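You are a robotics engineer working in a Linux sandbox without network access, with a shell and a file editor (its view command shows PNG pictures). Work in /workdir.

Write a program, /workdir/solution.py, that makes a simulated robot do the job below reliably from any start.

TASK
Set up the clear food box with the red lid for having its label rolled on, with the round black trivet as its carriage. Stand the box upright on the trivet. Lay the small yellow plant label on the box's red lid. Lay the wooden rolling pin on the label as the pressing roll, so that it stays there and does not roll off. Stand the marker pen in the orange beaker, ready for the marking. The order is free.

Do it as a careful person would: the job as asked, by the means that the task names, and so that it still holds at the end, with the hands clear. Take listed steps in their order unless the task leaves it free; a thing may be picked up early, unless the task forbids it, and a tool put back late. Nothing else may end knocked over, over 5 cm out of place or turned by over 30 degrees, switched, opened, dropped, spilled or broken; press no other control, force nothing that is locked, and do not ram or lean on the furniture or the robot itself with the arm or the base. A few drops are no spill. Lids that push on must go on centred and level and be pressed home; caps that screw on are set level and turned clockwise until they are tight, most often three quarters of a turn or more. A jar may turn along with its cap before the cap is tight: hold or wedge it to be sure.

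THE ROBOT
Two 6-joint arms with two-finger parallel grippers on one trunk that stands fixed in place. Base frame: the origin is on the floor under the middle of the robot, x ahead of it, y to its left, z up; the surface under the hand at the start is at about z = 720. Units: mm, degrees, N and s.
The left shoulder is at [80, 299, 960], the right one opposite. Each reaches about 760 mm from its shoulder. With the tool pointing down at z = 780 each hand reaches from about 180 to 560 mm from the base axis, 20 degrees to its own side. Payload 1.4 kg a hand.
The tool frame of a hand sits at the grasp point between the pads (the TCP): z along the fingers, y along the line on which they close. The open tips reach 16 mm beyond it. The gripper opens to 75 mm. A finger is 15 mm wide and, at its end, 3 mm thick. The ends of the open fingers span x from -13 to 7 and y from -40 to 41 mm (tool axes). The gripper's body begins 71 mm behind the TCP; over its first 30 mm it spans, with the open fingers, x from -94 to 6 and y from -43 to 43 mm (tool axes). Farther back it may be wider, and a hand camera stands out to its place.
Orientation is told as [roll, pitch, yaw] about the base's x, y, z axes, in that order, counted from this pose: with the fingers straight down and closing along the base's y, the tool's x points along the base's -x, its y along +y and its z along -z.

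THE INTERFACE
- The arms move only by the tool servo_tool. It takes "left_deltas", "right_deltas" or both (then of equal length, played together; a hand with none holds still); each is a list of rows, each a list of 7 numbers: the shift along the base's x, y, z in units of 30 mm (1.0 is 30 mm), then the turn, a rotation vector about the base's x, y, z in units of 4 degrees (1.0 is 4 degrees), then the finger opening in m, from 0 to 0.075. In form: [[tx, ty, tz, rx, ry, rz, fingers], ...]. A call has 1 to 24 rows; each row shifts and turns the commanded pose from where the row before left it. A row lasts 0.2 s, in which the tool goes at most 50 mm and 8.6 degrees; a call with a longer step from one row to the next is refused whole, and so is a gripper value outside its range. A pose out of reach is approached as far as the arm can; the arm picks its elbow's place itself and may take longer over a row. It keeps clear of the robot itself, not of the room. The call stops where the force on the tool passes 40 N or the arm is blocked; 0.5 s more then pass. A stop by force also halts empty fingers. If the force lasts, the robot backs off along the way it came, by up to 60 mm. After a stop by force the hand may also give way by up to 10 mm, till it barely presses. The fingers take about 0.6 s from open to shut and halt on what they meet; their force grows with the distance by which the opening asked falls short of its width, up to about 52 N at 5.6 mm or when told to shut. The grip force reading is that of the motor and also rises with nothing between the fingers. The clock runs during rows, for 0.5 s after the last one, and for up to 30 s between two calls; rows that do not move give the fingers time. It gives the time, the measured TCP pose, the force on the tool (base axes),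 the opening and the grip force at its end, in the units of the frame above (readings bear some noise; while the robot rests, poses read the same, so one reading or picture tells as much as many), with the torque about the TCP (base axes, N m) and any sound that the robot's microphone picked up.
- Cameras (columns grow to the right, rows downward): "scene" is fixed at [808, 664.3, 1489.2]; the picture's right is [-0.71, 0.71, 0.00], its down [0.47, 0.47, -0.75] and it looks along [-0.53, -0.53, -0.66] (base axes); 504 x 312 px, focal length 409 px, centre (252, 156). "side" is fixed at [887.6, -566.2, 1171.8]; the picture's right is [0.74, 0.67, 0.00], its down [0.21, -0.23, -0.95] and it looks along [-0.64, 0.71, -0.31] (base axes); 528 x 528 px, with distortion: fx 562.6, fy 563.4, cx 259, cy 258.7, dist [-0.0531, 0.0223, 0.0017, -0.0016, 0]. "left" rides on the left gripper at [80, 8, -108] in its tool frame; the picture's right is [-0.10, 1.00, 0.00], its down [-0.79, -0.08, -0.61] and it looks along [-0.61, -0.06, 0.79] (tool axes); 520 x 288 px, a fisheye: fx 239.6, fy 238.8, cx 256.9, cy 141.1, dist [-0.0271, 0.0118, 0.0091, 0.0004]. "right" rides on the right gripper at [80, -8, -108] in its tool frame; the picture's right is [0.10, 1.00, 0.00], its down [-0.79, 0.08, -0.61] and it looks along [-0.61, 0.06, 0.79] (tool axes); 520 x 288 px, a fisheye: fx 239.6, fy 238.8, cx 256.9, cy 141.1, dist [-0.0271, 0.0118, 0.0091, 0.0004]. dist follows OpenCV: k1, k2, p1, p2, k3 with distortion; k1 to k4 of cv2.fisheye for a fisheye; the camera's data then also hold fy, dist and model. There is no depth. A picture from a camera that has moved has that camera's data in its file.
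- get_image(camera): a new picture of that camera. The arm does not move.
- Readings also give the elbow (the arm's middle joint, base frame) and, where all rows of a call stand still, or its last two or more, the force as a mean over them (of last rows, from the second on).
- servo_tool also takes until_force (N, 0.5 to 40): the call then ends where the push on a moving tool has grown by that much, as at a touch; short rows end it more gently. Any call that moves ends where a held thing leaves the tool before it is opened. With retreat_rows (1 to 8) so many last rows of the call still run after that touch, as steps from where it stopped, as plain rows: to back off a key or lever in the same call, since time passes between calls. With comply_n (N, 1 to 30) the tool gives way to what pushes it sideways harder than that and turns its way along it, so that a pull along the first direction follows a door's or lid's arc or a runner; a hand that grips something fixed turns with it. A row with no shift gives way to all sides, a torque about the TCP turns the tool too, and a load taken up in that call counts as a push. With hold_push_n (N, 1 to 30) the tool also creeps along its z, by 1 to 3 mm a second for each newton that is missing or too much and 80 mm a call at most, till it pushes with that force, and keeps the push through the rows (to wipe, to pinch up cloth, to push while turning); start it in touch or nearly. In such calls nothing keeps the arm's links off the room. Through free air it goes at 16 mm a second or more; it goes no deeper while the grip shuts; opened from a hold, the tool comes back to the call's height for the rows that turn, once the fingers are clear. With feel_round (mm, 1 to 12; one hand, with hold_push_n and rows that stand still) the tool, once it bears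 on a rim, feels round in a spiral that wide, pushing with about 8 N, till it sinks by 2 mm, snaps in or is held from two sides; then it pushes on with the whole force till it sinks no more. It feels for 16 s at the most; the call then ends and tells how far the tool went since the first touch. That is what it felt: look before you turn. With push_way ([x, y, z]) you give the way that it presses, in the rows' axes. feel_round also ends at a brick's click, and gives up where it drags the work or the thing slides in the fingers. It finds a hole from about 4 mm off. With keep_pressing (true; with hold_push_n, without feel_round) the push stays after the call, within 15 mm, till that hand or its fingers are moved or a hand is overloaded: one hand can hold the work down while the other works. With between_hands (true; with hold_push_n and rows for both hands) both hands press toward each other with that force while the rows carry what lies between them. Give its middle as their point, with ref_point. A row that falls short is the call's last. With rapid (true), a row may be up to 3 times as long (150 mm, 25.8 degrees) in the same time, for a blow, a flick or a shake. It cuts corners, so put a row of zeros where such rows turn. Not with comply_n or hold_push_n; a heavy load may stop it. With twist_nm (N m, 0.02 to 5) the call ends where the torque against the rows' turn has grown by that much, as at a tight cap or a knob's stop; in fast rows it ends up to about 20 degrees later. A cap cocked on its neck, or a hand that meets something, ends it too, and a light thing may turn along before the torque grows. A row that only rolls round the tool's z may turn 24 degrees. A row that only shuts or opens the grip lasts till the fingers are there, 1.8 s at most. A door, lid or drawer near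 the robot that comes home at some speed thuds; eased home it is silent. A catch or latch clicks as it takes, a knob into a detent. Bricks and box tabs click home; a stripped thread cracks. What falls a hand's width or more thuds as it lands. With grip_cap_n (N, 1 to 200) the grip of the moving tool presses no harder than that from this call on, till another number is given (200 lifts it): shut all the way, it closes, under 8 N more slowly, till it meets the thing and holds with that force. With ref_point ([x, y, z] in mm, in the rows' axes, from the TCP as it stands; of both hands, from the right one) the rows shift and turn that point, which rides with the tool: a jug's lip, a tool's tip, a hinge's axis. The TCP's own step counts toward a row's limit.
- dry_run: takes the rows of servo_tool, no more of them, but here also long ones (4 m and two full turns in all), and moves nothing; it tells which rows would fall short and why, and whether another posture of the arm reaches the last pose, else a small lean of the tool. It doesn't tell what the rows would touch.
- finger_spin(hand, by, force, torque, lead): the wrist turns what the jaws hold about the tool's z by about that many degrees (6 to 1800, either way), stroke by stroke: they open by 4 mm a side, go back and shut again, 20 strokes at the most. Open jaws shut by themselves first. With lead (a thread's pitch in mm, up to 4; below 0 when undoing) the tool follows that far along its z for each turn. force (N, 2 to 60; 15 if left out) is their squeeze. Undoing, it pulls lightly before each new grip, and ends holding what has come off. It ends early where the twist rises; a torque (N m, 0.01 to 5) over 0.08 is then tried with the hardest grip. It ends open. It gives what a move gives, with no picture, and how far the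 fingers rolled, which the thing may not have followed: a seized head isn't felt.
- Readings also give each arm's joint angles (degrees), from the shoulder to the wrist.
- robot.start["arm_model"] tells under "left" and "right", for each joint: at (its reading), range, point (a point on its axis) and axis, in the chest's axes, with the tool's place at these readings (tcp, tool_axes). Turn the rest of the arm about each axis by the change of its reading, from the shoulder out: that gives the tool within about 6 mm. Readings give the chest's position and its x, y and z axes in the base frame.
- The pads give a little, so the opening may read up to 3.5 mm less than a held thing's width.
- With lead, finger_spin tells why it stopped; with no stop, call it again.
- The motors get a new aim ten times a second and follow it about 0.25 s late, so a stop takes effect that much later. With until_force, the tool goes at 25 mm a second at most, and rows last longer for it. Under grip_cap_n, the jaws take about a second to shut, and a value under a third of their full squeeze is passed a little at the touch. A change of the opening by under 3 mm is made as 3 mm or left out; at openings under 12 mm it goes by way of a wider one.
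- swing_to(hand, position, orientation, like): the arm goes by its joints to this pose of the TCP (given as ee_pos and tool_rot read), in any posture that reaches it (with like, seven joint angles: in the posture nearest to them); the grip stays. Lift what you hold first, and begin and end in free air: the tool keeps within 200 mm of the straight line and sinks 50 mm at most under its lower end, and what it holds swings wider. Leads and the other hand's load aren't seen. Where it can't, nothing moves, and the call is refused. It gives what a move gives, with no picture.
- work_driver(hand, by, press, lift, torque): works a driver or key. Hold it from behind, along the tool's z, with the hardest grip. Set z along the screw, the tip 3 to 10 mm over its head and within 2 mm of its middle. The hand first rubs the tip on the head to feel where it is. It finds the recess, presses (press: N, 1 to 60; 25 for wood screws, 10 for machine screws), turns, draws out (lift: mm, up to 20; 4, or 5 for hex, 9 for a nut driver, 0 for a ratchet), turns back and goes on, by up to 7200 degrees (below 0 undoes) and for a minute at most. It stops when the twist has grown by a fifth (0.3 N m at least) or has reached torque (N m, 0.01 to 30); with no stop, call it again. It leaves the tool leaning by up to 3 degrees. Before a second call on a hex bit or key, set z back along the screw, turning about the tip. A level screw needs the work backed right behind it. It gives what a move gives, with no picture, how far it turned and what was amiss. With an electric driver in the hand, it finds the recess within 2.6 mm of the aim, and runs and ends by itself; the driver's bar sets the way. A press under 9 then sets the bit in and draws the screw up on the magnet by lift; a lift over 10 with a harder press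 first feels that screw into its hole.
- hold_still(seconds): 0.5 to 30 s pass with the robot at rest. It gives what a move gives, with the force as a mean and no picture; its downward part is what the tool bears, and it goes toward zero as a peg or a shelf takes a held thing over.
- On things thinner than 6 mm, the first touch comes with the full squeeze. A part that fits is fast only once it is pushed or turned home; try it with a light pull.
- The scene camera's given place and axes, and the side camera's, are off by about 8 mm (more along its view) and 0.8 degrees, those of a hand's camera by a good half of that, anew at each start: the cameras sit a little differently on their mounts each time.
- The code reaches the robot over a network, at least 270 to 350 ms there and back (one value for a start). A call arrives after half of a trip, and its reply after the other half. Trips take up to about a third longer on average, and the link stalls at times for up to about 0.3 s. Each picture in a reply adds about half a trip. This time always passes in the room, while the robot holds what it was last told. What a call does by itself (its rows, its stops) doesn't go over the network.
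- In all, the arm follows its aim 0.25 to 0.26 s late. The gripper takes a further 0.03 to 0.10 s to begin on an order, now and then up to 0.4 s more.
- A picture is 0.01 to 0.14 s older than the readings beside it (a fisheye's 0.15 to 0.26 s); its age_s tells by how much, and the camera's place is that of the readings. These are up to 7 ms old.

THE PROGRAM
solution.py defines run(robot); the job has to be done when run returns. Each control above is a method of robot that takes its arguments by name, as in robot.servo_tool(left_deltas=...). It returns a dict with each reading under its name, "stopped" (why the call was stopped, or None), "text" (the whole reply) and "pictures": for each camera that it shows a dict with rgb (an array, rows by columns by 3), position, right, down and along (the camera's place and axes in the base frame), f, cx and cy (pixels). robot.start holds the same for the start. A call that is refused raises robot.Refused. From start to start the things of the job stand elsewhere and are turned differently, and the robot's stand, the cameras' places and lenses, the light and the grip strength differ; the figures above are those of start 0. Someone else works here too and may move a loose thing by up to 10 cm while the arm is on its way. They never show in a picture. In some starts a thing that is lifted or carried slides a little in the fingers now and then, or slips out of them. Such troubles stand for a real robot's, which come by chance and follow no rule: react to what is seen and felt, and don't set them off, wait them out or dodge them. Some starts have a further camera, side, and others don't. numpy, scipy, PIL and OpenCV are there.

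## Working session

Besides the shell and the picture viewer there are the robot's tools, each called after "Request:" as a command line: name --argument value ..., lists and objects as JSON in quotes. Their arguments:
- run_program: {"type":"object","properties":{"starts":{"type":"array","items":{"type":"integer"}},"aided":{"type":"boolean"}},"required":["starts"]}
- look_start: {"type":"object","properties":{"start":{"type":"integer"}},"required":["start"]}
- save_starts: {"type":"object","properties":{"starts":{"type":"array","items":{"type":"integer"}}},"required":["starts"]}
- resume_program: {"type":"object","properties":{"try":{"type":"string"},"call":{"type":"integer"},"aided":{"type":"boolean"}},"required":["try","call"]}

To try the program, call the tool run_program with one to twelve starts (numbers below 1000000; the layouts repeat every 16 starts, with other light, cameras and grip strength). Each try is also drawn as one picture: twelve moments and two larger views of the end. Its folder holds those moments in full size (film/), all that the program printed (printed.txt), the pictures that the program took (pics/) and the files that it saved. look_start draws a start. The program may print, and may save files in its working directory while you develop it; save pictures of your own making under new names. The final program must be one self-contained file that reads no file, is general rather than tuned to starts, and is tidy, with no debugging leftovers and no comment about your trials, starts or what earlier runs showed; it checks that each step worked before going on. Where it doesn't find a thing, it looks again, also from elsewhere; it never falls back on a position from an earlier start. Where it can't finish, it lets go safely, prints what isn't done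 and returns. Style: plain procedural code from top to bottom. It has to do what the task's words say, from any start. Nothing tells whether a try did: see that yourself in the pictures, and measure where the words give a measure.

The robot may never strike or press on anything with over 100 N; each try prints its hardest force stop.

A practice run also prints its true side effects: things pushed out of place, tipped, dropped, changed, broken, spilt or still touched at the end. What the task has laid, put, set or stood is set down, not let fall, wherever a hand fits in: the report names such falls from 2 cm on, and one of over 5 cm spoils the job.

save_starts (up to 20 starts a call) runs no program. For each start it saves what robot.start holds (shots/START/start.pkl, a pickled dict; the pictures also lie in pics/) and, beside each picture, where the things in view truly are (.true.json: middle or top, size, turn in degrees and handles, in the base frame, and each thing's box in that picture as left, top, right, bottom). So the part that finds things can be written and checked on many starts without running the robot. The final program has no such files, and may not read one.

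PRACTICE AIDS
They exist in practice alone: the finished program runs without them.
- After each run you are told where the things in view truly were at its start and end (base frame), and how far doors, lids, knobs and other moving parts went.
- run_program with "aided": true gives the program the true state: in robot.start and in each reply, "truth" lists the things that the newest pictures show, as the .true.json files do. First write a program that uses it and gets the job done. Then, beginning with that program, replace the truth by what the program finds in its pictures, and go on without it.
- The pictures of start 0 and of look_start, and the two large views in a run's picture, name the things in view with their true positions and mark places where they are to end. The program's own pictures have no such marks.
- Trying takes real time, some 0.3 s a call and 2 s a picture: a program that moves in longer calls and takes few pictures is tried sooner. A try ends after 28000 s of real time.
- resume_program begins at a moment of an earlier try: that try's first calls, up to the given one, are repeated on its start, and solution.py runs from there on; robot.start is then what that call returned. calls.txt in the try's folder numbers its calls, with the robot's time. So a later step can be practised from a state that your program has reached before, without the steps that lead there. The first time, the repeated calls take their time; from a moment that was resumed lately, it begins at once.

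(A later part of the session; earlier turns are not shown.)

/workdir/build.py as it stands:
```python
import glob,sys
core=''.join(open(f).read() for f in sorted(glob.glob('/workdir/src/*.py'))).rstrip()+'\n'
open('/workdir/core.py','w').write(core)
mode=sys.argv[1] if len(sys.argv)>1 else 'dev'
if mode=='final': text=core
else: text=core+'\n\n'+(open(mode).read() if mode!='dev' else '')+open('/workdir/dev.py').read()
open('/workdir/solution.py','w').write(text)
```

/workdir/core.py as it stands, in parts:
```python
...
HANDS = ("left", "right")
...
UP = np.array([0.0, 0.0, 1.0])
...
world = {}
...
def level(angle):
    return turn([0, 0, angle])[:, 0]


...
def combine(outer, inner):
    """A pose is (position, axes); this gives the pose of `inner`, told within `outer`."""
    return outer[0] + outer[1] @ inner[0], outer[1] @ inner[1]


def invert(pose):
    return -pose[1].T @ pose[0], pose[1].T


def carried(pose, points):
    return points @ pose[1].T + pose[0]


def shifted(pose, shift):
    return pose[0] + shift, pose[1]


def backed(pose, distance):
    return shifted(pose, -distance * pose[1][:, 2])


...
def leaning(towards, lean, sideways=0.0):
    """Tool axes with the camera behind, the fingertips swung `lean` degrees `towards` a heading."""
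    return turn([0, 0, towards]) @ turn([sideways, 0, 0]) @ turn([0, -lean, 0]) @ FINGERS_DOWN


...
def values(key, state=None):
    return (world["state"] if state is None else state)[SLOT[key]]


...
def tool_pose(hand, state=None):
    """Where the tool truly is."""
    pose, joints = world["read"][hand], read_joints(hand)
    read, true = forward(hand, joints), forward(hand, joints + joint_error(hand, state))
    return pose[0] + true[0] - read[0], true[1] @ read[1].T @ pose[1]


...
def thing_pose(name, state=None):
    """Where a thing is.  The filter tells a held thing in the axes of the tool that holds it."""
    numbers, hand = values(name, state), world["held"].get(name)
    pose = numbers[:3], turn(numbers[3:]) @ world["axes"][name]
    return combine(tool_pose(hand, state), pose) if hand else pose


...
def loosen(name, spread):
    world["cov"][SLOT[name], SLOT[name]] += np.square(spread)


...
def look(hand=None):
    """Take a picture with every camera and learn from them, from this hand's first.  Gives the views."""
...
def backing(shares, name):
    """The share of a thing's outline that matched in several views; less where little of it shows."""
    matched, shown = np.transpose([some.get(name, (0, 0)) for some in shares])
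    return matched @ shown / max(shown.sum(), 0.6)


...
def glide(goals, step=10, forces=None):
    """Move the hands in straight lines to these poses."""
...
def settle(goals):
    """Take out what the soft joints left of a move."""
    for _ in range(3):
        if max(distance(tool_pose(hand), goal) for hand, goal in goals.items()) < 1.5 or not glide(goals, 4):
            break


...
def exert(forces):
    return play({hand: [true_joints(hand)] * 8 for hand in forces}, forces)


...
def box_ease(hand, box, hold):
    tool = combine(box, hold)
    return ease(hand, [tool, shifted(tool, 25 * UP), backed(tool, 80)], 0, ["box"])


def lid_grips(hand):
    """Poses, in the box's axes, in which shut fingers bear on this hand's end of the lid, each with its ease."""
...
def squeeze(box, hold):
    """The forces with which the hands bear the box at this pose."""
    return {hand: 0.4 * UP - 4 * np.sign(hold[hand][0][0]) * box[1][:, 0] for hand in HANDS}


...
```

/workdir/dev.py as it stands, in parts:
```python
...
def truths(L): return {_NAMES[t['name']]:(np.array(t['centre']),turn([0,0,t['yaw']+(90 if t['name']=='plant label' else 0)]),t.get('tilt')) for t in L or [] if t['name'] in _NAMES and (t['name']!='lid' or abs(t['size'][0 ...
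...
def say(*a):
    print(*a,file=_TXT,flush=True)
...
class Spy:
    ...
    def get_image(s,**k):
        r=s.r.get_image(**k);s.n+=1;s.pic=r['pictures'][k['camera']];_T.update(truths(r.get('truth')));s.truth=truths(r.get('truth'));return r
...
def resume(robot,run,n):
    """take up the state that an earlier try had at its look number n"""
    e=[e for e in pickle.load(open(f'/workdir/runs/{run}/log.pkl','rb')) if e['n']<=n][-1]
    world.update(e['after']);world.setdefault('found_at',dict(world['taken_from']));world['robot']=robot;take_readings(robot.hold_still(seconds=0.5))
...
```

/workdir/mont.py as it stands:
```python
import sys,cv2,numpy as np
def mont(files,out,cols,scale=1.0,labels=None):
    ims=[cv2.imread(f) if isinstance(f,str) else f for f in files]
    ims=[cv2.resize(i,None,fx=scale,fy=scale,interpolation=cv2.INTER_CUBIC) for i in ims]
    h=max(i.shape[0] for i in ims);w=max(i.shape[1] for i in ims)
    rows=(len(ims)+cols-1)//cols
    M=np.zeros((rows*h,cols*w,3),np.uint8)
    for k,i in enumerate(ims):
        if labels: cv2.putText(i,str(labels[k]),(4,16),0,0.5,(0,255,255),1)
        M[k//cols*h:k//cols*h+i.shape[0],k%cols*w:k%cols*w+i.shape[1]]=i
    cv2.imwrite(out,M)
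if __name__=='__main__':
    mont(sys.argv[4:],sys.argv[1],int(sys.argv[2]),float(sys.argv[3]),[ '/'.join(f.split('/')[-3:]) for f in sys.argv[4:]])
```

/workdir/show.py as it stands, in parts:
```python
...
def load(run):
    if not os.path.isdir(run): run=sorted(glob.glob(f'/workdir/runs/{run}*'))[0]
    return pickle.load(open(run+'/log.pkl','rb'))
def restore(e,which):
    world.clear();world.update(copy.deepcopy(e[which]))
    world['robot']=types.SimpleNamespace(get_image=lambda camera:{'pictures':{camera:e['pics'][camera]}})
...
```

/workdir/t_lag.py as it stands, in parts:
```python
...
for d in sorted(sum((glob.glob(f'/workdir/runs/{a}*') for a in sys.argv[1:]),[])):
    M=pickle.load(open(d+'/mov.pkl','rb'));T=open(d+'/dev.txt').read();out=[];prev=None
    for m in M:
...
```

View /workdir/v/show.png

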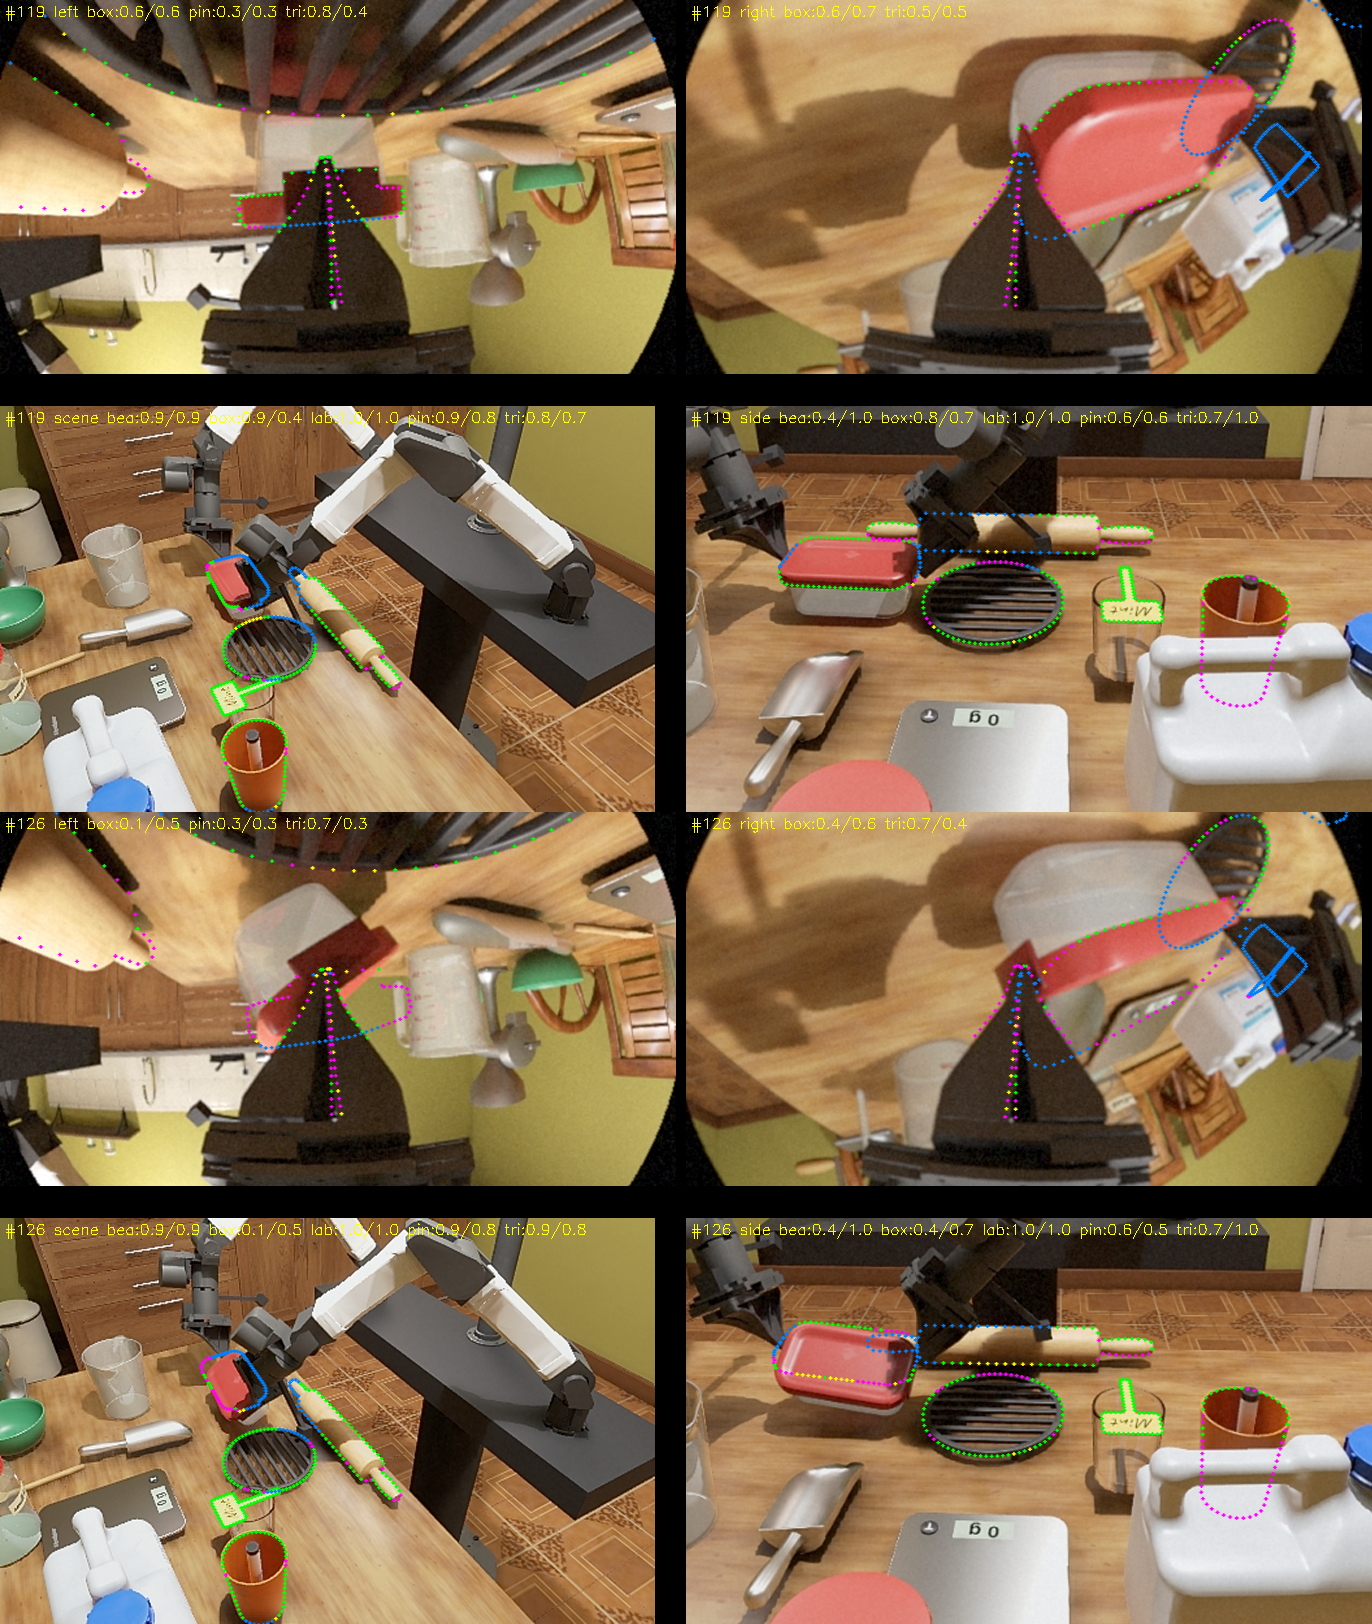

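```bash
cd /workdir && cat > t_boxroll.py <<'E'
from show import *
for d in sorted(sum((glob.glob(f'/workdir/runs/{a}*') for a in sys.argv[1:]),[])):
    if not os.path.exists(d+'/log.pkl'): continue
    L=load(d);out=[]
    for i,e in enumerate(L):
        if 'box' in e['after']['held'] and 'box' not in L[i-1]['after']['held']:
            restore(L[i-1],'after');b=thing_pose('box')
            s=''
            for h in HANDS:
                t=combine(invert(b),tool_pose(h));tip=carried(t,np.array([[-1,0,16.]]))[0]
                s+=f" {h[0]} tip {tip} lean {np.degrees(np.arccos(-t[1][2,2])):.0f}"
            off=b[0]-L[i-1]['truth']['box'][0]
            out.append(s)
        if 'box' in e['after']['held'] and 'box' in e['truth']:
            restore(e,'after')
            mid=np.mean([carried(tool_pose(h),np.array([[-1,0,16.]]))[0] for h in HANDS],0)-off
            out.append(f"[{e['truth']['box'][2]} dz {e['truth']['box'][0][2]-mid[2]:.0f} b{backing(list(e['shares'].values()),'box'):.2f}]")
    print(d.split('/')[-1][:3],d[-2:],*out)
E
python3 t_boxroll.py 021 024 025 029; cat runs/029_start56/calls.txt | sed -n 112,131p
```

```text
021 t1  l tip [ 88.8   2.2 -17. ] lean 37 r tip [-86.    3.  -16.6] lean 38 [3 dz 19 b0.74] [3 dz 19 b0.68] [5 dz 19 b0.76]
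021 13  l tip [ 91.7   0.5 -14.9] lean 47 r tip [-83.9   5.2 -16.8] lean 28 [2 dz 16 b0.88] [3 dz 16 b0.92] [4 dz 15 b0.89]
021 t4  l tip [ 91.3   0.2 -17.9] lean 47 r tip [-84.1   6.9 -17.1] lean 28 [2 dz 18 b0.86] [2 dz 18 b0.85] [2 dz 19 b0.91]
021 t9  l tip [ 87.1   5.5 -13. ] lean 28 r tip [-83.1   6.9 -14.8] lean 28 [2 dz 14 b0.86] [4 dz 13 b0.87] [6 dz 12 b0.85]
024 16  l tip [ 87.7   6.  -15.4] lean 27 r tip [-84.9   6.1 -15.4] lean 28 [2 dz 16 b0.90] [4 dz 15 b0.91] [5 dz 15 b0.94]
024 19  l tip [ 89.9   0.3 -19.4] lean 46 r tip [-84.6   5.5 -15.8] lean 28 [4 dz 16 b0.85] [2 dz 16 b0.76] [3 dz 16 b0.90]
024 22  l tip [ 86.6   4.3 -13.5] lean 28 r tip [-85.4   6.6 -15.1] lean 28 [3 dz 15 b0.88] [4 dz 14 b0.87] [4 dz 14 b0.91]
024 23  l tip [ 92.2   3.  -20.8] lean 46 r tip [-89.2  12.9 -17.4] lean 28 [0 dz -13 b0.44] [0 dz -33 b0.05] [0 dz -10 b0.06]  l tip [ 92.   -0.3 -17.6] lean 47 r tip [-85.9   4.7 -13.7] lean 28 [3 dz 16 b0.84] [1 dz 16 b0.86] [3 dz 16 b0.88]
024 24  l tip [ 91.2  -0.9 -13.9] lean 47 r tip [-82.7   6.1 -16.3] lean 27 [2 dz 16 b0.75] [4 dz 17 b0.50] [2 dz 16 b0.73]
024 26  l tip [ 88.1   4.6 -15.2] lean 37 r tip [-84.7   5.1 -15.6] lean 28 [4 dz 16 b0.86] [4 dz 14 b0.83] [10 dz 14 b0.89]
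024 30  l tip [ 88.    7.6 -14.8] lean 28 r tip [-85.8   7.1 -14.9] lean 27 [4 dz 14 b0.91] [6 dz 13 b0.91] [7 dz 13 b0.96]
024 31  l tip [ 87.    3.2 -16.6] lean 37 r tip [-85.8   7.2 -14.7] lean 28 [3 dz 14 b0.84] [4 dz 14 b0.80] [7 dz 15 b0.85]
025 27  l tip [ 88.6  -0.1 -18.4] lean 47 r tip [-85.7   7.5 -17. ] lean 28 [5 dz 15 b0.84] [2 dz 16 b0.90] [4 dz 14 b0.85]
025 33  l tip [ 87.8   1.  -14.6] lean 38 r tip [-83.9   7.4 -17.1] lean 37 [3 dz 16 b0.86] [5 dz 16 b0.91] [7 dz 16 b0.88]
025 35  l tip [ 91.6  -1.2 -19.9] lean 46 r tip [-85.6   6.5 -15.5] lean 28 [4 dz 17 b0.84] [3 dz 17 b0.85] [5 dz 17 b0.83]
025 39  l tip [ 88.9  -0.4 -15.3] lean 47 r tip [-86.8   8.7 -15.8] lean 28 [3 dz 15 b0.79] [2 dz 16 b0.80] [6 dz 15 b0.75]
025 40  l tip [ 90.8  -0.5 -18.4] lean 47 r tip [-82.8   6.6 -17.4] lean 28 [2 dz 18 b0.68] [2 dz 16 b0.68] [2 dz 15 b0.73]
025 42  l tip [ 87.3   3.1 -12.5] lean 38 r tip [-83.9   8.7 -18.8] lean 28 [3 dz 15 b0.84] [3 dz 14 b0.93] [5 dz 14 b0.85]
025 45  l tip [ 90.6  -0.3 -20.2] lean 46 r tip [-84.7   7.1 -17. ] lean 28 [4 dz 18 b0.84] [1 dz 18 b0.88] [3 dz 18 b0.85]
025 47  l tip [ 87.7   0.4 -17. ] lean 37 r tip [-85.3   7.  -16.7] lean 28 [4 dz 17 b0.81] [5 dz 16 b0.85] [7 dz 15 b0.80]
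029 56  l tip [ 91.9   3.8 -18.1] lean 47 r tip [-83.6   3.2 -11.8] lean 28 [32 dz -2 b0.30]
029 57  l tip [ 86.3   7.2 -16.4] lean 27 r tip [-84.1   5.6 -13.9] lean 28 [2 dz 15 b0.81] [5 dz 13 b0.94] [8 dz 12 b0.96]
029 58  l tip [ 85.9   2.6 -18.3] lean 37 r tip [-85.8   7.4 -14.5] lean 28 [4 dz 16 b0.87] [5 dz 16 b0.87] [6 dz 16 b0.92]
029 59  l tip [ 89.   -2.1 -19.2] lean 47 r tip [-85.2   7.4 -17.2] lean 28 [5 dz 16 b0.80] [2 dz 16 b0.86] [3 dz 16 b0.80]
029 60  l tip [ 86.9   5.6 -15. ] lean 28 r tip [-85.2   3.6 -13.4] lean 28 [3 dz 14 b0.90] [6 dz 13 b0.88] [6 dz 13 b0.84]
029 61  l tip [ 87.7  -0.4 -14.3] lean 47 r tip [-85.3   5.3 -16. ] lean 28 [5 dz 16 b0.87] [2 dz 15 b0.85] [3 dz 15 b0.90]
029 64  l tip [ 87.1   3.8 -14.5] lean 27 r tip [-84.8   7.4 -15.1] lean 28 [3 dz 14 b0.93] [4 dz 14 b0.91] [5 dz 14 b0.96]
029 65  l tip [ 88.4   1.2 -14.6] lean 38 r tip [-82.    5.5 -18.2] lean 37 [3 dz 18 b0.75] [5 dz 17 b0.73] [7 dz 17 b0.80]
029 67  l tip [ 89.6  -1.  -18.2] lean 47 r tip [-85.3   7.6 -15.3] lean 28 [3 dz 16 b0.87] [3 dz 17 b0.79] [2 dz 17 b0.88]
112 171.5 s servo_tool
113 173.9 s servo_tool
114 174.2 s get_image
115 174.7 s get_image
116 175.2 s get_image
117 175.7 s get_image
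118 176.3 s get_image
119 176.8 s get_image
120 181.2 s servo_tool
121 181.5 s get_image
122 182.0 s get_image
123 182.6 s get_image
124 183.1 s get_image
125 183.7 s get_image
126 184.2 s get_image
127 192.2 s servo_tool
128 194.6 s servo_tool
129 196.4 s servo_tool
130 199.2 s servo_tool
131 203.7 s servo_tool
```

```bash
cd /workdir && cat > t_slide.py <<'E'
from show import *
for d in sorted(sum((glob.glob(f'/workdir/runs/{a}*') for a in sys.argv[1:]),[])):
    if not os.path.exists(d+'/log.pkl'): continue
    L=load(d);out=[];last=None
    for i,e in enumerate(L):
        held=e['after']['held']
        for n in held:
            if n=='box' or n not in e['truth']: continue
            if n not in L[i-1]['after']['held']:
                restore(L[i-1],'after');off=thing_pose(n)[0]-L[i-1]['truth'][n][0] if n in L[i-1]['truth'] else np.zeros(3);out.append('| '+n)
            restore(e,'after');t=tool_pose(held[n]);rel=t[1].T@(e['truth'][n][0]+off-t[0])
            out.append(str(rel[[0,2]].round().astype(int).tolist()).replace(' ',''))
    print(d.split('/')[-1][:3],d[-2:],*out, 'SLIP' if 'left the tool' in open(d+'/dev.txt').read() else '')
E
python3 t_slide.py 021 024 025 029; cat x_box.py | head -40; cat x_lab.py | head -30
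```

```text
021 t1 | pen [49,20] [52,20] [51,19] [50,18] [49,15] | label [0,12] [1,12] [1,12] [2,12] | pin [0,1] [4,0] [4,0] [3,0] 
021 13 | pen [-28,16] [-28,15] [-28,15] [-28,14] | pen [46,57] | pen [49,8] [47,8] [47,9] [47,9] [47,7] | label [3,11] [2,13] [4,13] [4,13] | pin [-1,7] [-2,9] [-2,9] [-2,8] SLIP
021 t4 | pen [46,28] [45,30] [45,30] [43,30] [43,29] | label [0,13] [1,12] [2,11] [1,11] | pin [0,1] [2,2] [2,-1] [2,-2] 
021 t9 | pen [46,19] [46,19] [47,19] [47,19] [46,16] | label [0,11] [0,12] [1,12] [1,11] | pin [-1,1] [1,1] [0,2] [1,2] 
024 16 | pen [48,18] [48,17] [48,18] [49,18] [48,15] | label [2,12] [2,13] [2,13] [0,12] | pin [0,1] [3,2] [3,3] [4,1] 
024 19 | pen [49,19] [53,22] [53,22] [54,22] [46,22] | label [-1,9] [-1,8] [0,7] [-1,9] | pin [0,1] [-2,3] [-1,0] [-1,0] 
024 22 | pen [-29,15] [-28,14] [-28,14] [-28,14] | pen [50,20] [49,21] [50,21] [51,22] [46,22] | label [-2,11] [0,11] [1,11] [2,12] | pin [-4,2] [-4,0] [-3,1] [-3,-1] 
024 23 | pen [-25,29] [-24,29] [-24,30] [-24,30] | pen [44,28] [44,29] [44,31] [43,29] [42,31] | label [-3,9] [1,7] [3,7] [4,6] | pin [-2,-2] | pin [0,6] [3,3] [3,3] [3,2] SLIP
024 24 | pen [49,22] [51,18] [50,18] [51,17] [49,13] | label [-4,11] [-4,13] [-3,13] [-5,12] | pin [-1,2] [-6,2] [-6,1] [-6,0] 
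024 26 | pen [49,9] [48,10] [48,11] [48,12] [48,10] | label [0,10] [2,11] [3,10] [2,12] | pin [0,6] [-2,5] [-2,6] [-2,6] 
024 30 | pen [49,20] [54,19] [53,19] [52,19] [50,17] | label [-2,11] [0,11] [1,10] [0,10] | pin [0,1] [-1,0] [0,1] [0,-1] 
024 31 | pen [50,11] [52,8] [54,8] [55,9] [50,6] | label [-5,8] [-4,8] [-2,8] [-4,9] | pin [-2,6] [-3,5] [-3,5] [-2,3] 
025 27 | pen [-27,15] [-26,15] [-26,15] [-26,15] | pen [50,5] [50,13] [50,13] [50,13] [49,10] | label [1,11] [4,9] [5,10] [5,9] | pin [-1,-1] [0,-1] [0,-2] [2,-3] 
025 33 | pen [50,20] [51,17] [53,15] [52,15] [52,12] | label [1,11] [1,12] [1,13] [2,13] | pin [-1,-1] [6,-2] [5,-1] [4,-3] 
025 35 | pen [48,20] [53,23] [52,23] [52,22] [47,20] | label [3,13] [3,12] [4,12] [2,12] | pin [1,1] [0,3] [1,2] [2,0] 
025 39 | pen [48,14] [48,14] [48,14] [50,15] [47,16] | label [0,11] [4,8] [5,9] [5,8] | pin [1,0] [3,-5] [4,-5] [4,-6] 
025 40 | pen [50,26] [59,25] [59,25] [58,24] [54,23] | label [0,12] [-1,16] [0,16] [0,14] | pin [0,-2] [-6,-3] [-5,-4] [-5,-4] 
025 42 | pen [48,10] [50,12] [50,11] [46,12] [47,8] | label [-3,11] [-1,11] [0,9] [0,11] | pin [-3,7] [-6,7] [-5,6] [-4,6] 
025 45 | pen [-28,15] [-31,15] [-30,15] [-30,15] | pen [50,6] [49,4] [49,3] [49,3] [51,3] | label [-6,9] [-7,11] [-5,11] [-5,11] | pin [-4,7] [-5,7] [-4,6] [-4,6] 
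025 47 | pen [51,10] [52,10] [51,9] [52,9] [51,4] | label [1,11] [4,9] [5,8] [5,10] | pin [0,8] [-2,5] [-3,4] [-1,3] 
029 56 | pen [51,23] [44,20] [45,20] [49,19] [49,20] 
029 57 | pen [47,18] [47,18] [47,18] [46,18] [47,16] | label [-3,11] [-1,10] [0,10] [-3,10] | pin [1,1] [4,2] [5,1] [5,1] 
029 58 | pen [49,9] [49,10] [50,10] [47,10] [46,9] | label [-2,10] [1,9] [3,8] [3,8] | pin [0,10] [0,9] [0,8] [0,9] 
029 59 | pen [1,8] [-3,9] [-3,9] [-3,9] | pen [49,16] [49,23] [46,24] [45,23] [41,21] | label [-2,11] [2,7] [3,9] [3,9] | pin [1,0] [0,1] [1,0] [3,-2] 
029 60 | pen [-26,18] [-27,18] [-27,18] [-27,19] | pen [52,8] [50,10] [50,11] [49,11] [48,8] | label [-2,10] [-1,11] [1,10] [0,9] | pin [0,1] [-1,0] [0,1] [0,0] 
029 61 | pen [-27,15] [-27,14] [-26,14] [-26,14] | pen [50,9] [52,9] [51,8] [51,8] [48,8] | label [-2,9] [1,11] [3,11] [3,11] | pin [0,9] [-1,8] [0,9] [0,7] 
029 64 | pen [48,19] [48,17] [48,16] [49,17] [48,15] | label [1,10] [1,11] [1,12] [-1,12] | pin [0,-1] [3,0] [3,0] [3,-2] 
029 65 | pen [47,33] [49,28] [49,27] [51,28] [49,25] | label [2,10] [2,10] [4,11] [4,11] | pin [0,2] [1,1] [1,0] [1,0] 
029 67 | pen [51,21] [54,23] [53,24] [52,24] [46,25] | label [-1,11] [1,10] [2,9] [1,10] | pin [-1,56] | pin [1,1] [0,0] [1,-1] [1,-1] SLIP
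def box_holds(hand):
    out = 1 if hand == "left" else -1
    box = thing_pose("box")
    end = np.sign(box[1][1, 0]) * out
    for lean in (0,15,30,45):
        for sideways in (24,):
            axes = leaning(90*np.sign(box[1][1, 0])*-1, lean, -out*sideways)
            yield np.array([end*89,0,-6]) - axes @ [-3,0,9], axes, (lean,sideways)

def run(robot):
    begin(robot)
    for hand in HANDS: park(hand)
    for camera in world["fixed"] + list(HANDS): look(camera)
    world["stands"].append((thing_pose("label"), LABEL_STAND))
    box = thing_pose("box")
    goal = (thing_pose("trivet")[0] + [0, 0, 9 + 59.5], box[1])
    holds = {}
    for hand in HANDS:
        around = obstacles(["box"])
        rated = [(ease(hand, [backed(combine(p, h[:2]),b) for p,b in ((box,0),(box,100), (shifted(box, 35 * UP),0), (shifted(goal, 17 * UP),0), (goal,0))], 0, around), h) for h in box_holds(hand)]
        say(hand, [(round(float(w), 2), h[2]) for w, h in rated])
        holds[hand] = max(rated, key=lambda r: r[0]-.002*r[1][2][1])[1][:2]
    def at(hand, out, back):
        box = thing_pose("box")
        pose = combine(box, holds[hand])
        return backed(shifted(pose, out * box[1][:, 0] * np.sign(holds[hand][0][0])), back)
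    def miss(goals): say('   miss',[difference(tool_pose(h),g) for h,g in goals.items()])
    for hand in HANDS:
        world["gap"][hand] = 0
        g=at(hand, 10, 100);say(travel(hand, g));miss({hand:g})
        look(hand)
    look("scene")
    goals={hand: at(hand, 10, 35) for hand in HANDS};glide(goals);miss(goals)
    for hand in HANDS: look(hand)
    goals = {hand: at(hand, 5, 0) for hand in HANDS}
    glide(goals,step=8);miss(goals); settle(goals);miss(goals)
    for hand in HANDS: look(hand)
    goals = {hand: at(hand, 0, 0) for hand in HANDS}
    glide(goals,step=4);miss(goals)
    exert({hand: -5 * box[1][:, 0] * np.sign(holds[hand][0][0])+0.4*UP for hand in HANDS});miss(goals)
def run(robot):
    resume(robot,'025_start47',187)
    hand='left';allg=grips('label');global_grips=grips
    for k,(lean,ang) in enumerate(((30,20),(30,40),(10,0),(0,30),(20,20),(40,20))):
        if 'label' in world['held']:
            pose=(np.array([480,240,730.]),turn([0,0,ang]))
            pose=shifted(pose,(TABLE+3-tip_height(combine(pose,invert(grip_of('label'))),16))*UP)
            say(put(hand,'label',pose))
        draw_back(hand,'label');lose('label')
        look_round(['label'])
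        if 'label' in world['lost']: break
        say('  >> label',lean,thing_pose('label')[0],_T.get('label',[0])[0])
        hold=max([pinch('label',0,leaning(end,lean),-6) for end in (0,180)],key=lambda h:ease_of(hand,'label',thing_pose('label'),h,50))
        take(hand,'label',hold);say('  >> after',thing_pose('label')[0],_T.get('label',[0,0,0])[0],_T.get('label',[0,0,0])[2])
    if 'label' in world['held']:
        put(hand,'label',best_setting(hand,'label',invert(grip_of('label')))[1],'box');draw_back(hand,'label');look_round(['label']);say(in_place('label'))
```

```bash
cd /workdir && cat > x_roll.py <<'E'
def tell(tag):
    R=world['robot'];t=R.r.get_image(camera='scene')['truth'];T=truths(t)
    tips=[carried(tool_pose(h),np.array([[-1,0,16.]]))[0] for h in HANDS]
    say('  ==',tag,T['box'][0],'tilt',T['box'][2],'tips',*tips)
def run(robot):
    resume(robot,'029_start56',119)
    hold={hand: combine(invert(thing_pose("box")), tool_pose(hand)) for hand in HANDS};home=thing_pose('box')
    tell('start')
    for rise in (4,8,12,16,20,25,30,35,40):
        box=shifted(home,rise*UP)
        glide({hand: combine(box, hold[hand]) for hand in HANDS},4,squeeze(box,hold));tell(rise)
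E
python3 build.py x_roll.py
```

```text
(no output)
```

Request:
resume_program --try "029_start56" --call 119 --aided true

```text
start 56: the program ran to its end; ended at 196 s after 20 calls; force stops 0; side effects: food box/cap is still touched; picture: runs/030_start56/film.png
truly, at the start (base frame, mm): food box middle [490.0, -176.0, 750.0], turned -90.0 degrees; trivet middle [500.0, 4.0, 729.0], turned -90.0 degrees; plant label middle [600.0, 164.0, 813.0], turned -90.0 degrees; lid middle [490.0, -176.0, 779.0], turned -90.0 degrees; rolling pin middle [350.0, 14.0, 748.0], turned -90.0 degrees; marker pen middle [455.0, 304.0, 729.0], turned -116.0 degrees; orange beaker middle [638.0, 279.0, 778.0], turned 176.0 degrees; measuring jug middle [700.0, -337.0, 792.0], turned -110.0 degrees; hand scoop middle [715.0, -171.0, 741.0], turned -4.0 degrees; tumbler middle [600.0, 164.0, 766.0], turned -90.0 degrees; kitchen scale tare button middle [714.0, -41.0, 739.0], slid to -0.0 (shut 0.0, open 2.0)
truly, at the end (base frame, mm): food box middle [483.0, -183.0, 778.0], turned -93.0 degrees; trivet middle [500.0, 4.0, 729.0], turned -90.0 degrees; plant label middle [600.0, 164.0, 813.0], turned -90.0 degrees; lid middle [498.0, -181.0, 803.0], turned -93.0 degrees; rolling pin middle [350.0, 14.0, 748.0], turned -90.0 degrees; marker pen middle [639.0, 283.0, 791.0], turned 6.0 degrees; orange beaker middle [638.0, 279.0, 778.0], turned 176.0 degrees; measuring jug middle [700.0, -337.0, 792.0], turned -110.0 degrees; kitchen scale tare button middle [714.0, -41.0, 739.0], slid to -0.0 (shut 0.0, open 2.0); hand scoop middle [715.0, -171.0, 741.0], turned -4.0 degrees; tumbler middle [600.0, 164.0, 766.0], turned -90.0 degrees; kitchen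 scale middle [800.0, 14.0, 729.0], turned -90.0 degrees
truly, parts that move: kitchen scale tare button slides from 0 (shut) to 2 (open) mm: -0 at the start, -0 to -0 on the way, -0 at the end
```

```bash
cd /workdir && cat runs/030*/dev.txt | cut -c1-220
```

```text
#1 t=178 resume<_run_code {'seconds': 0.5} 0 l [491.3 -72.7 761. ] F[-4.9  7.5  0.7] gap 0.0 g0 | r [ 478.6 -269.3  787.2] F[ 0.5 -4.1 -1.8] gap 0.0 g39  
  == start [ 493. -180.  780.] tilt 0 tips [502.3 -93.3 762.1] [ 494.4 -268.7  767.3]
#2 t=180 glide  3 l [489.3 -72.6 761.3] F[-1.6  5.5 -2.6] gap 0.0 g0 | r [ 479.  -268.7  792.1] F[ 0.8 -4.3 -2.4] gap 0.0 g39  
  == 4 [ 494. -179.  782.] tilt 2 tips [500.2 -93.2 762.1] [ 494.9 -268.1  772.3]
#3 t=182 glide  5 l [489.1 -72.7 766.6] F[ 1.5  1.8 -3.8] gap 0.0 g0 | r [ 479.  -269.1  796.5] F[ 0.4 -3.9 -3.3] gap 0.0 g38  
  == 8 [ 494. -179.  784.] tilt 4 tips [500.  -93.2 767.4] [ 495.  -268.5  776.9]
#4 t=184 glide  4 l [491.5 -72.  774.4] F[ 4.6  1.7 -2.7] gap 0.0 g0 | r [ 478.6 -268.8  800.9] F[ 2.2 -4.8 -2.5] gap 0.0 g39  
  == 12 [ 495. -179.  786.] tilt 5 tips [502.5 -92.5 775.4] [ 494.6 -268.3  781.4]
#5 t=186 glide  3 l [492.4 -72.6 779.1] F[ 1.3  3.1 -2.3] gap 0.0 g0 | r [ 478.1 -269.1  802.3] F[ 1.2 -4.4 -2.3] gap 0.0 g38  
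  == 16 [ 496. -180.  786.] tilt 6 tips [503.3 -93.1 780.1] [ 494.1 -268.5  782.8]
#6 t=188 glide  3 l [491.4 -72.9 783.7] F[-1.9  4.5 -2.6] gap 0.0 g0 | r [ 477.5 -269.9  807.1] F[-0.5 -2.9 -4.1] gap 0.0 g38  
  == 20 [ 498. -181.  789.] tilt 11 tips [502.2 -93.4 784.6] [ 493.5 -269.3  787.8]
#7 t=190 glide  3 l [491.9 -73.4 789. ] F[ 0.9  3.8 -2.7] gap 0.0 g0 | r [ 479.5 -269.7  812.2] F[ 0.2 -4.2 -2.6] gap 0.0 g38  
  == 25 [ 500. -182.  792.] tilt 18 tips [502.7 -93.9 789.9] [ 495.5 -269.2  792.9]
#8 t=192 glide  3 l [491.1 -72.5 791.9] F[ 5.8  2.  -3. ] gap 0.0 g0 | r [ 478.  -269.2  818.8] F[ 3.3 -5.3 -2.4] gap 0.0 g39  
  == 30 [ 498. -181.  795.] tilt 25 tips [501.9 -92.9 792.7] [ 494.2 -268.7  799.7]
#9 t=194 glide  3 l [489.4 -72.7 795.3] F[ 0.6  3.1 -3.2] gap 0.0 g0 | r [ 477.9 -269.2  823.6] F[-1.1 -4.1 -3. ] gap 0.0 g38  
  == 35 [ 497. -181.  797.] tilt 30 tips [500.1 -93.1 795.7] [ 494.1 -268.7  804.7]
#10 t=196 glide  4 l [492.1 -72.2 802.5] F[ 8.8 -2.2 -2.9] gap 0.0 g0 | r [ 478.6 -269.1  828.6] F[-0.7 -4.2 -3.6] gap 0.0 g38  
  == 40 [ 498. -181.  802.] tilt 32 tips [502.9 -92.6 803.2] [ 494.9 -268.6  809.8]
cpu 0.638812868
```

```bash
cd /workdir && cat > x_roll.py <<'E'
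def tell(tag):
    R=world['robot'];t=R.r.get_image(camera='scene')['truth'];T=truths(t)
    tips=[carried(tool_pose(h),np.array([[-1,0,16.]]))[0] for h in HANDS]
    say('  ==',tag,T['box'][0],'tilt',T['box'][2],'tips',*tips);return T['box']
def run(robot):
    resume(robot,'029_start56',108)
    right=lid_grips('right')[0][1]
    for towards,lean,sideways in ((30,38,0),(30,47,0),(15,47,0),(30,43,0),(45,40,20),(30,52,0),(60,30,35),(15,52,0)):
        out=1;end = 0 if thing_pose("box")[1][1, 0] > 0 else 180
        axes=leaning(end + 180 + out * towards, lean, -out * sideways)
        hold={'left':(88.5 * level(end) - 7 * UP - axes @ [-9, 0, 10], axes),'right':right}
        def outward(hand): return thing_pose("box")[1][:, 0] * np.sign(hold[hand][0][0])
        def beside(out, back): return {hand: backed(shifted(combine(thing_pose("box"), hold[hand]), out * outward(hand)), back) for hand in HANDS}
        if not glide(beside(14,5),7): say('  == no',towards,lean,sideways);continue
        look();settle(beside(7,0));glide(beside(0,0),4);exert(squeeze(thing_pose("box"), hold));loosen("box", [3, 3, 0, 0, 0, 2]);look()
        h={hand: combine(invert(thing_pose("box")), tool_pose(hand)) for hand in HANDS};home=thing_pose('box')
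        tell(f'start {towards} {lean} {sideways} ease {box_ease("left",home,hold["left"]):.2f}')
        for rise in (14,-1):
            box=shifted(home,rise*UP)
            glide({hand: combine(box, h[hand]) for hand in HANDS},4,squeeze(box,h));tell(rise)
        exert(dict.fromkeys(HANDS, np.zeros(3)))
        glide({hand: shifted(tool_pose(hand), 12 * outward(hand)) for hand in HANDS}, 5);loosen("box", [3, 3, 0, 0, 0, 2]);look()
E
python3 build.py x_roll.py; sed -n '/beaker_filled/,$p' runs/024_start23/dev.txt | cut -c1-230 | head -24
```

```text
  >> beaker_filled [] 0s True
#181 t=339 travel<<genexpr><carry_box<g  24 l [499.4  -9.5 877.2] F[-5.   4.5  1.2] gap 0.0 g0  
#182 t=341 travel<<genexpr><carry_box<g  8 l [482.3 -77.1 854.9] F[-3.4  2.8  1.3] gap 0.0 g0  
#183 t=345 travel<<genexpr><carry_box<g  14 r [ 494.5 -365.8  859.7] F[-5.2  2.5  0.8] gap 0.0 g41  
#189 look 2s box:0.77[-6,4,1] trivet:0.82[-7,4,-1] beaker:0.74[-11,6,-1] label:0.85[-10,6,0] pin:0.83[-8,4,0]
#190 t=353 glide<carry_box<g  11 l [ 504.3 -124.2  814.9] F[-3.9  3.7  0.8] gap 0.0 g0 | r [ 512.5 -345.   806.3] F[-1.2 -0.9  0.8] gap 0.0 g41  
#196 look 2s box:0.76[-6,4,1] trivet:0.77[-6,5,-1] beaker:0.75[-10,7,-1] label:0.91[-9,7,0] pin:0.88[-8,4,0]
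#197 t=361 glide<carry_box<g  9 l [ 515.1 -149.5  793.5] F[-5.4  4.7  0.9] gap 0.0 g0 | r [ 516.5 -327.3  772.6] F[ 0.  -0.5  1.9] gap 0.0 g41  
#203 look 2s box:0.73[-5,3,1] trivet:0.69[-6,5,-1] beaker:0.76[-10,7,-1] label:0.90[-9,7,0] pin:0.92[-8,4,0]
#204 t=368 glide<carry_box<g  5 l [ 515.9 -151.3  788. ] F[-5.5  6.6  0.7] gap 0.0 g0 | r [ 520.5 -325.   772.7] F[-3.7 -1.  -1.3] gap 0.0 g41  
#205 t=370 glide<settle<carry_box<g  4 l [ 517.3 -151.   787.6] F[-4.8  3.6  1.4] gap 0.0 g0 | r [ 520.3 -324.5  772.6] F[ 1.4 -0.9 -1.6] gap 0.0 g41  
#206 t=371 glide<settle<carry_box<g  4 l [ 518.2 -150.7  788.1] F[ 2.9 -1.6 -0.5] gap 0.0 g0 | r [ 520.1 -323.2  773.8] F[ 5.5 -2.9 -2.3] gap 0.0 g41  
#207 t=373 glide<settle<carry_box<g  3 l [ 517.2 -150.8  785. ] F[ 5.2 -3.1 -1.3] gap 0.0 g0 | r [ 521.2 -322.5  780. ] F[ 4.4 -2.  -1.8] gap 0.0 g40  
#208 t=375 glide<carry_box<g  4 l [ 518.  -150.6  786.7] F[-3.7  5.   0.4] gap 0.0 g0 | r [ 521.4 -321.9  777.8] F[-0.1 -2.2  1.1] gap 0.0 g41  
#209 t=377 exert<carry_box<g  8 l [ 519.8 -151.9  788.4] F[-2.6  8.5  0.6] gap 0.0 g0 | r [ 517.5 -319.4  775. ] F[-0.2 -7.1  0.1] gap 0.0 g40  
#215 look 1s box:0.63[-4,2,-1] trivet:0.70[-6,5,-1] beaker:0.77[-10,7,-1] label:0.96[-9,8,0] pin:0.94[-8,5,0]
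#216 t=385 glide<bring<move_box<carry_box  9 l [ 520.2 -146.4  814.3] F[-0.8  1.4 -0.4] gap 0.0 g0 | r [ 517.3 -323.5  809.2] F[0.  0.2 0.2] gap 0.0 g41 STOP stopped in row 9 (left hand): the arm was blocked (hand on something out
      text: ['stops so far: 1']
#222 look 2s box*:0.44[8,13,25] trivet:0.72[-5,6,-1] beaker:0.75[-10,8,-1] label:0.95[-9,8,0] pin:0.79[-7,5,0]
#223 t=397 glide<bring<move_box<carry_box  20 l [527.3   4.7 835.6] F[ 4.5 -2.7 -0.8] gap 0.0 g0 | r [ 519.2 -121.8  822.3] F[ 1.2  0.1 -0.2] gap 0.0 g40  
      text: ['stops so far: 1']
#229 look 3s box*:0.05[6,219,50] trivet:0.59[-4,6,-1] beaker:0.77[-9,9,-1] label:0.96[-8,9,0] pin:0.77[-6,6,0]
     check trivet 4s same [-4,6,-1]
#230 t=412 glide<bring<move_box<carry_box  13 l [533.2  31.2 811.9] F[-1.   0.  -0.1] gap 0.0 g0 | r [ 524.2 -147.9  798.7] F[2.4 0.7 1.1] gap 0.0 g40  
```

Request:
resume_program --try "029_start56" --call 108 --aided true

```text
start 56: the program ran to its end; ended at 416 s after 235 calls; force stops 0; side effects: none; picture: runs/031_start56/film.png
truly, at the start (base frame, mm): food box middle [490.0, -176.0, 750.0], turned -90.0 degrees; trivet middle [500.0, 4.0, 729.0], turned -90.0 degrees; plant label middle [600.0, 164.0, 813.0], turned -90.0 degrees; lid middle [490.0, -176.0, 779.0], turned -90.0 degrees; rolling pin middle [350.0, 14.0, 748.0], turned -90.0 degrees; marker pen middle [455.0, 304.0, 729.0], turned -116.0 degrees; orange beaker middle [638.0, 279.0, 778.0], turned 176.0 degrees; measuring jug middle [700.0, -337.0, 792.0], turned -110.0 degrees; hand scoop middle [715.0, -171.0, 741.0], turned -4.0 degrees; tumbler middle [600.0, 164.0, 766.0], turned -90.0 degrees; kitchen scale tare button middle [714.0, -41.0, 739.0],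 slid to -0.0 (shut 0.0, open 2.0)
truly, at the end (base frame, mm): food box middle [515.0, -214.0, 750.0], turned -119.0 degrees; trivet middle [500.0, 4.0, 729.0], turned -90.0 degrees; plant label middle [600.0, 164.0, 813.0], turned -90.0 degrees; lid middle [515.0, -214.0, 779.0], turned -119.0 degrees; rolling pin middle [350.0, 14.0, 748.0], turned -90.0 degrees; marker pen middle [639.0, 283.0, 791.0], turned 6.0 degrees; orange beaker middle [638.0, 279.0, 778.0], turned 176.0 degrees; kitchen scale tare button middle [714.0, -41.0, 739.0], slid to -0.0 (shut 0.0, open 2.0); hand scoop middle [715.0, -171.0, 741.0], turned -4.0 degrees; tumbler middle [600.0, 164.0, 766.0], turned -90.0 degrees; measuring jug middle [700.0, -337.0, 792.0], turned -110.0 degrees; kitchen scale middle [800.0, 14.0, 729.0], turned -90.0 degrees; wooden spoon middle [930.0, -146.0, 728.0], turned 7.0 degrees; small batch jar middle [965.0, -36.0, 804.0], turned -105.0 degrees; plastic canister middle [813.0, 263.0, 819.0], turned -87.0 degrees; lid middle [965.0, -36.0, 884.0], turned -105.0 degrees
truly, parts that move: kitchen scale tare button slides from 0 (shut) to 2 (open) mm: -0 at the start, -0 to -0 on the way, -0 at the end
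```

```bash
cd /workdir && grep -E '==|STOP|Error' runs/031*/dev.txt | cut -c1-220
```

```text
  == start 30 38 0 ease 1.00 [ 491. -181.  780.] tilt 1 tips [503.7 -93.9 763.8] [ 489.5 -269.2  765.2]
  == 14 [ 490. -182.  792.] tilt 2 tips [506.3 -96.1 777.9] [ 486.8 -270.1  775.8]
  == -1 [ 492. -182.  784.] tilt 1 tips [505.2 -95.7 769.7] [ 489.7 -270.3  767.4]
  == start 30 47 0 ease 1.00 [ 492. -185.  779.] tilt 0 tips [ 508.1 -100.5  762.1] [ 487.3 -274.5  765. ]
  == 14 [ 491. -185.  789.] tilt 1 tips [ 509.1 -101.2  773.1] [ 483.4 -273.9  775.8]
  == -1 [ 492. -186.  782.] tilt 1 tips [ 509.6 -101.8  767.2] [ 484.3 -274.6  764.8]
  == start 15 47 0 ease 0.88 [ 498. -191.  779.] tilt 0 tips [ 514.7 -108.5  763.7] [ 484.2 -280.1  765.6]
  == 14 [ 499. -192.  785.] tilt 5 tips [ 516.7 -110.   776.3] [ 481.7 -280.2  778. ]
  == -1 [ 500. -193.  780.] tilt 1 tips [ 516.7 -110.2  769.9] [ 482.9 -280.5  765.7]
  == start 30 43 0 ease 0.86 [ 500. -195.  779.] tilt 0 tips [ 526.9 -114.6  761. ] [ 484.  -284.4  765.4]
  == 14 [ 499. -195.  788.] tilt 2 tips [ 526.9 -115.5  769.6] [ 481.5 -283.8  776.9]
  == -1 [ 500. -195.  781.] tilt 1 tips [ 526.7 -114.8  765. ] [ 482.9 -284.2  765.5]
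  == start 45 40 20 ease 0.34 [ 500. -197.  779.] tilt 0 tips [ 522.  -121.   757.8] [ 484.3 -286.6  766.5]
  == 14 [ 498. -197.  789.] tilt 1 tips [ 521.9 -121.8  768. ] [ 483.6 -286.   777.2]
  == -1 [ 499. -198.  785.] tilt 3 tips [ 521.6 -121.   767.8] [ 481.9 -285.9  766.3]
  == start 30 52 0 ease 0.50 [ 502. -201.  779.] tilt 0 tips [ 537.2 -124.7  762.1] [ 483.8 -290.5  768.7]
  == 14 [ 500. -200.  787.] tilt 2 tips [ 535.2 -124.5  767.9] [ 482.6 -290.2  780.4]
  == -1 [ 502. -202.  783.] tilt 3 tips [ 540.5 -126.5  770.1] [ 481.3 -289.9  767.5]
  == no 60 30 35
  == start 15 52 0 ease -9.00 [ 514. -214.  791.] tilt 12 tips [ 530.1 -130.8  789. ] [ 475.  -294.8  775.8]
  == 14 [ 514. -214.  791.] tilt 12 tips [ 530.1 -130.8  789. ] [ 475.  -294.8  775.8]
  == -1 [ 512. -211.  783.] tilt 3 tips [ 538.8 -132.6  790.9] [ 478.1 -295.   774.7]
```

```bash
cd /workdir && cat t_plan2.py; cat t_mc2.py; ls shots | tr '\n' ' '
```

```text
import os
os.environ['OMP_NUM_THREADS']='1';os.environ['OPENBLAS_NUM_THREADS']='1'
from t_plan import *
def desc(A): 
    z=A[:,2];return 'tilt %2.0f->%4.0f cam %4.0f'%(np.degrees(np.arccos(-z[2])),heading(z),heading(A[:,0]))
for s in map(int,sys.argv[1:]):
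    setup(s);line=f'{s:2d} '
    for name in ('pen','label','pin'):
        if name=='label': set_thing('box',(thing_pose('trivet')[0]+68.5*UP,thing_pose('box')[1]))
        t=time.time();h,hold=best_grip(name)
        if h is None: line+=f'| {name} NONE ';continue
        w=ease_of(h,name,thing_pose(name),hold,50)
        w2,st=best_setting(h,name,hold)
        world['taken_from'][name]=thing_pose(name)
        if name=='pen' and w2<FAIR:
            world['read'][h]=combine(thing_pose(name),hold);set_thing(name,thing_pose(name),None,h);rest=better_rest(h)
            line+=f'(regrasp {w:.2f} {w2:.2f} {rest and (rest[0],round(heading(rest[1][:,0])))})'
            set_thing(name,rest or world['taken_from'][name]);h,hold=best_grip(name);w=ease_of(h,name,thing_pose(name),hold,50);w2,st=best_setting(h,name,hold)
        g=combine(thing_pose(SUPPORT[name]),st)
        line+=f'| {name} {h[0]} {w:.2f} {w2:.2f} '+(f'{desc(combine(thing_pose(name),hold)[1])} / {desc(combine(g,hold)[1])}' if name=='pen' else '')+f' {time.time()-t:.0f}s '
        set_thing(name,g)
    print(line,flush=True)
import os
os.environ['OMP_NUM_THREADS']='1';os.environ['OPENBLAS_NUM_THREADS']='1'
from t_plan import *
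rng=np.random.default_rng(int(sys.argv[2]));name=sys.argv[1]
def moved(s,name):
    while True:
        setup(s);p,a=thing_pose(name);q=(p+rng.uniform(50,100)*level(rng.uniform(0,360)),turn([0,0,rng.uniform(-30,30)*(name in('pen','box','pin'))])@a)
        bx=thing_pose('box')[0][0]
        far=carried(q,np.vstack([s_[0] for s_ in SOLIDS[name]]))
        if name=='box' and far[:,0].max()>bx+112 or name=='trivet' and far[:,0].max()>bx+190 or far[:,0].min()<bx-195: continue
        if clearance(q,SOLIDS[name],obstacles([name,'table']))>8: set_thing(name,q);return q
def plan():
    world['taken_from']['box']=thing_pose('box');ch={h:lid_grips(h) for h in HANDS};t=time.time()
    st,hold=best_stand(ch)
    if not st: return -1,'NONE'
    b=shifted(st,thing_pose('trivet')[0])
    w=min(min(box_ease(h,p,hold[h]) for p in (b,thing_pose('box'))) for h in HANDS)
    k=''.join(str([c[1] is hold[h] for c in ch[h]].index(True)) for h in HANDS)
    return w,f"{w:.2f}/{k}/r{np.linalg.norm(st[0][:2]):.0f}/a{turn_vector(st[1]@thing_pose('box')[1].T)[2]:.0f}"
out=[]
for s in range(16):
    setup(s);line=f'{s:2d} {plan()[1]} |'
    for k in range(int(sys.argv[3])):
        q=moved(s,name);w,txt=plan()
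        out.append(w);line+=' '+txt+(f'({q[0][0]:.0f},{q[0][1]:.0f})' if w<0.3 else '')
    print(line,flush=True)
out=np.array(out);print(name,'share <0:',(out<0).mean(),'<0.3:',(out<0.3).mean(),'<0.55:',(out<.55).mean())
0 1 10 11 12 13 14 15 16 17 18 19 2 20 21 22 23 24 25 26 27 28 29 3 30 31 32 33 34 35 36 37 38 39 4 40 41 42 43 44 45 46 47 48 49 5 50 51 52 53 54 55 6 7 8 9 
```

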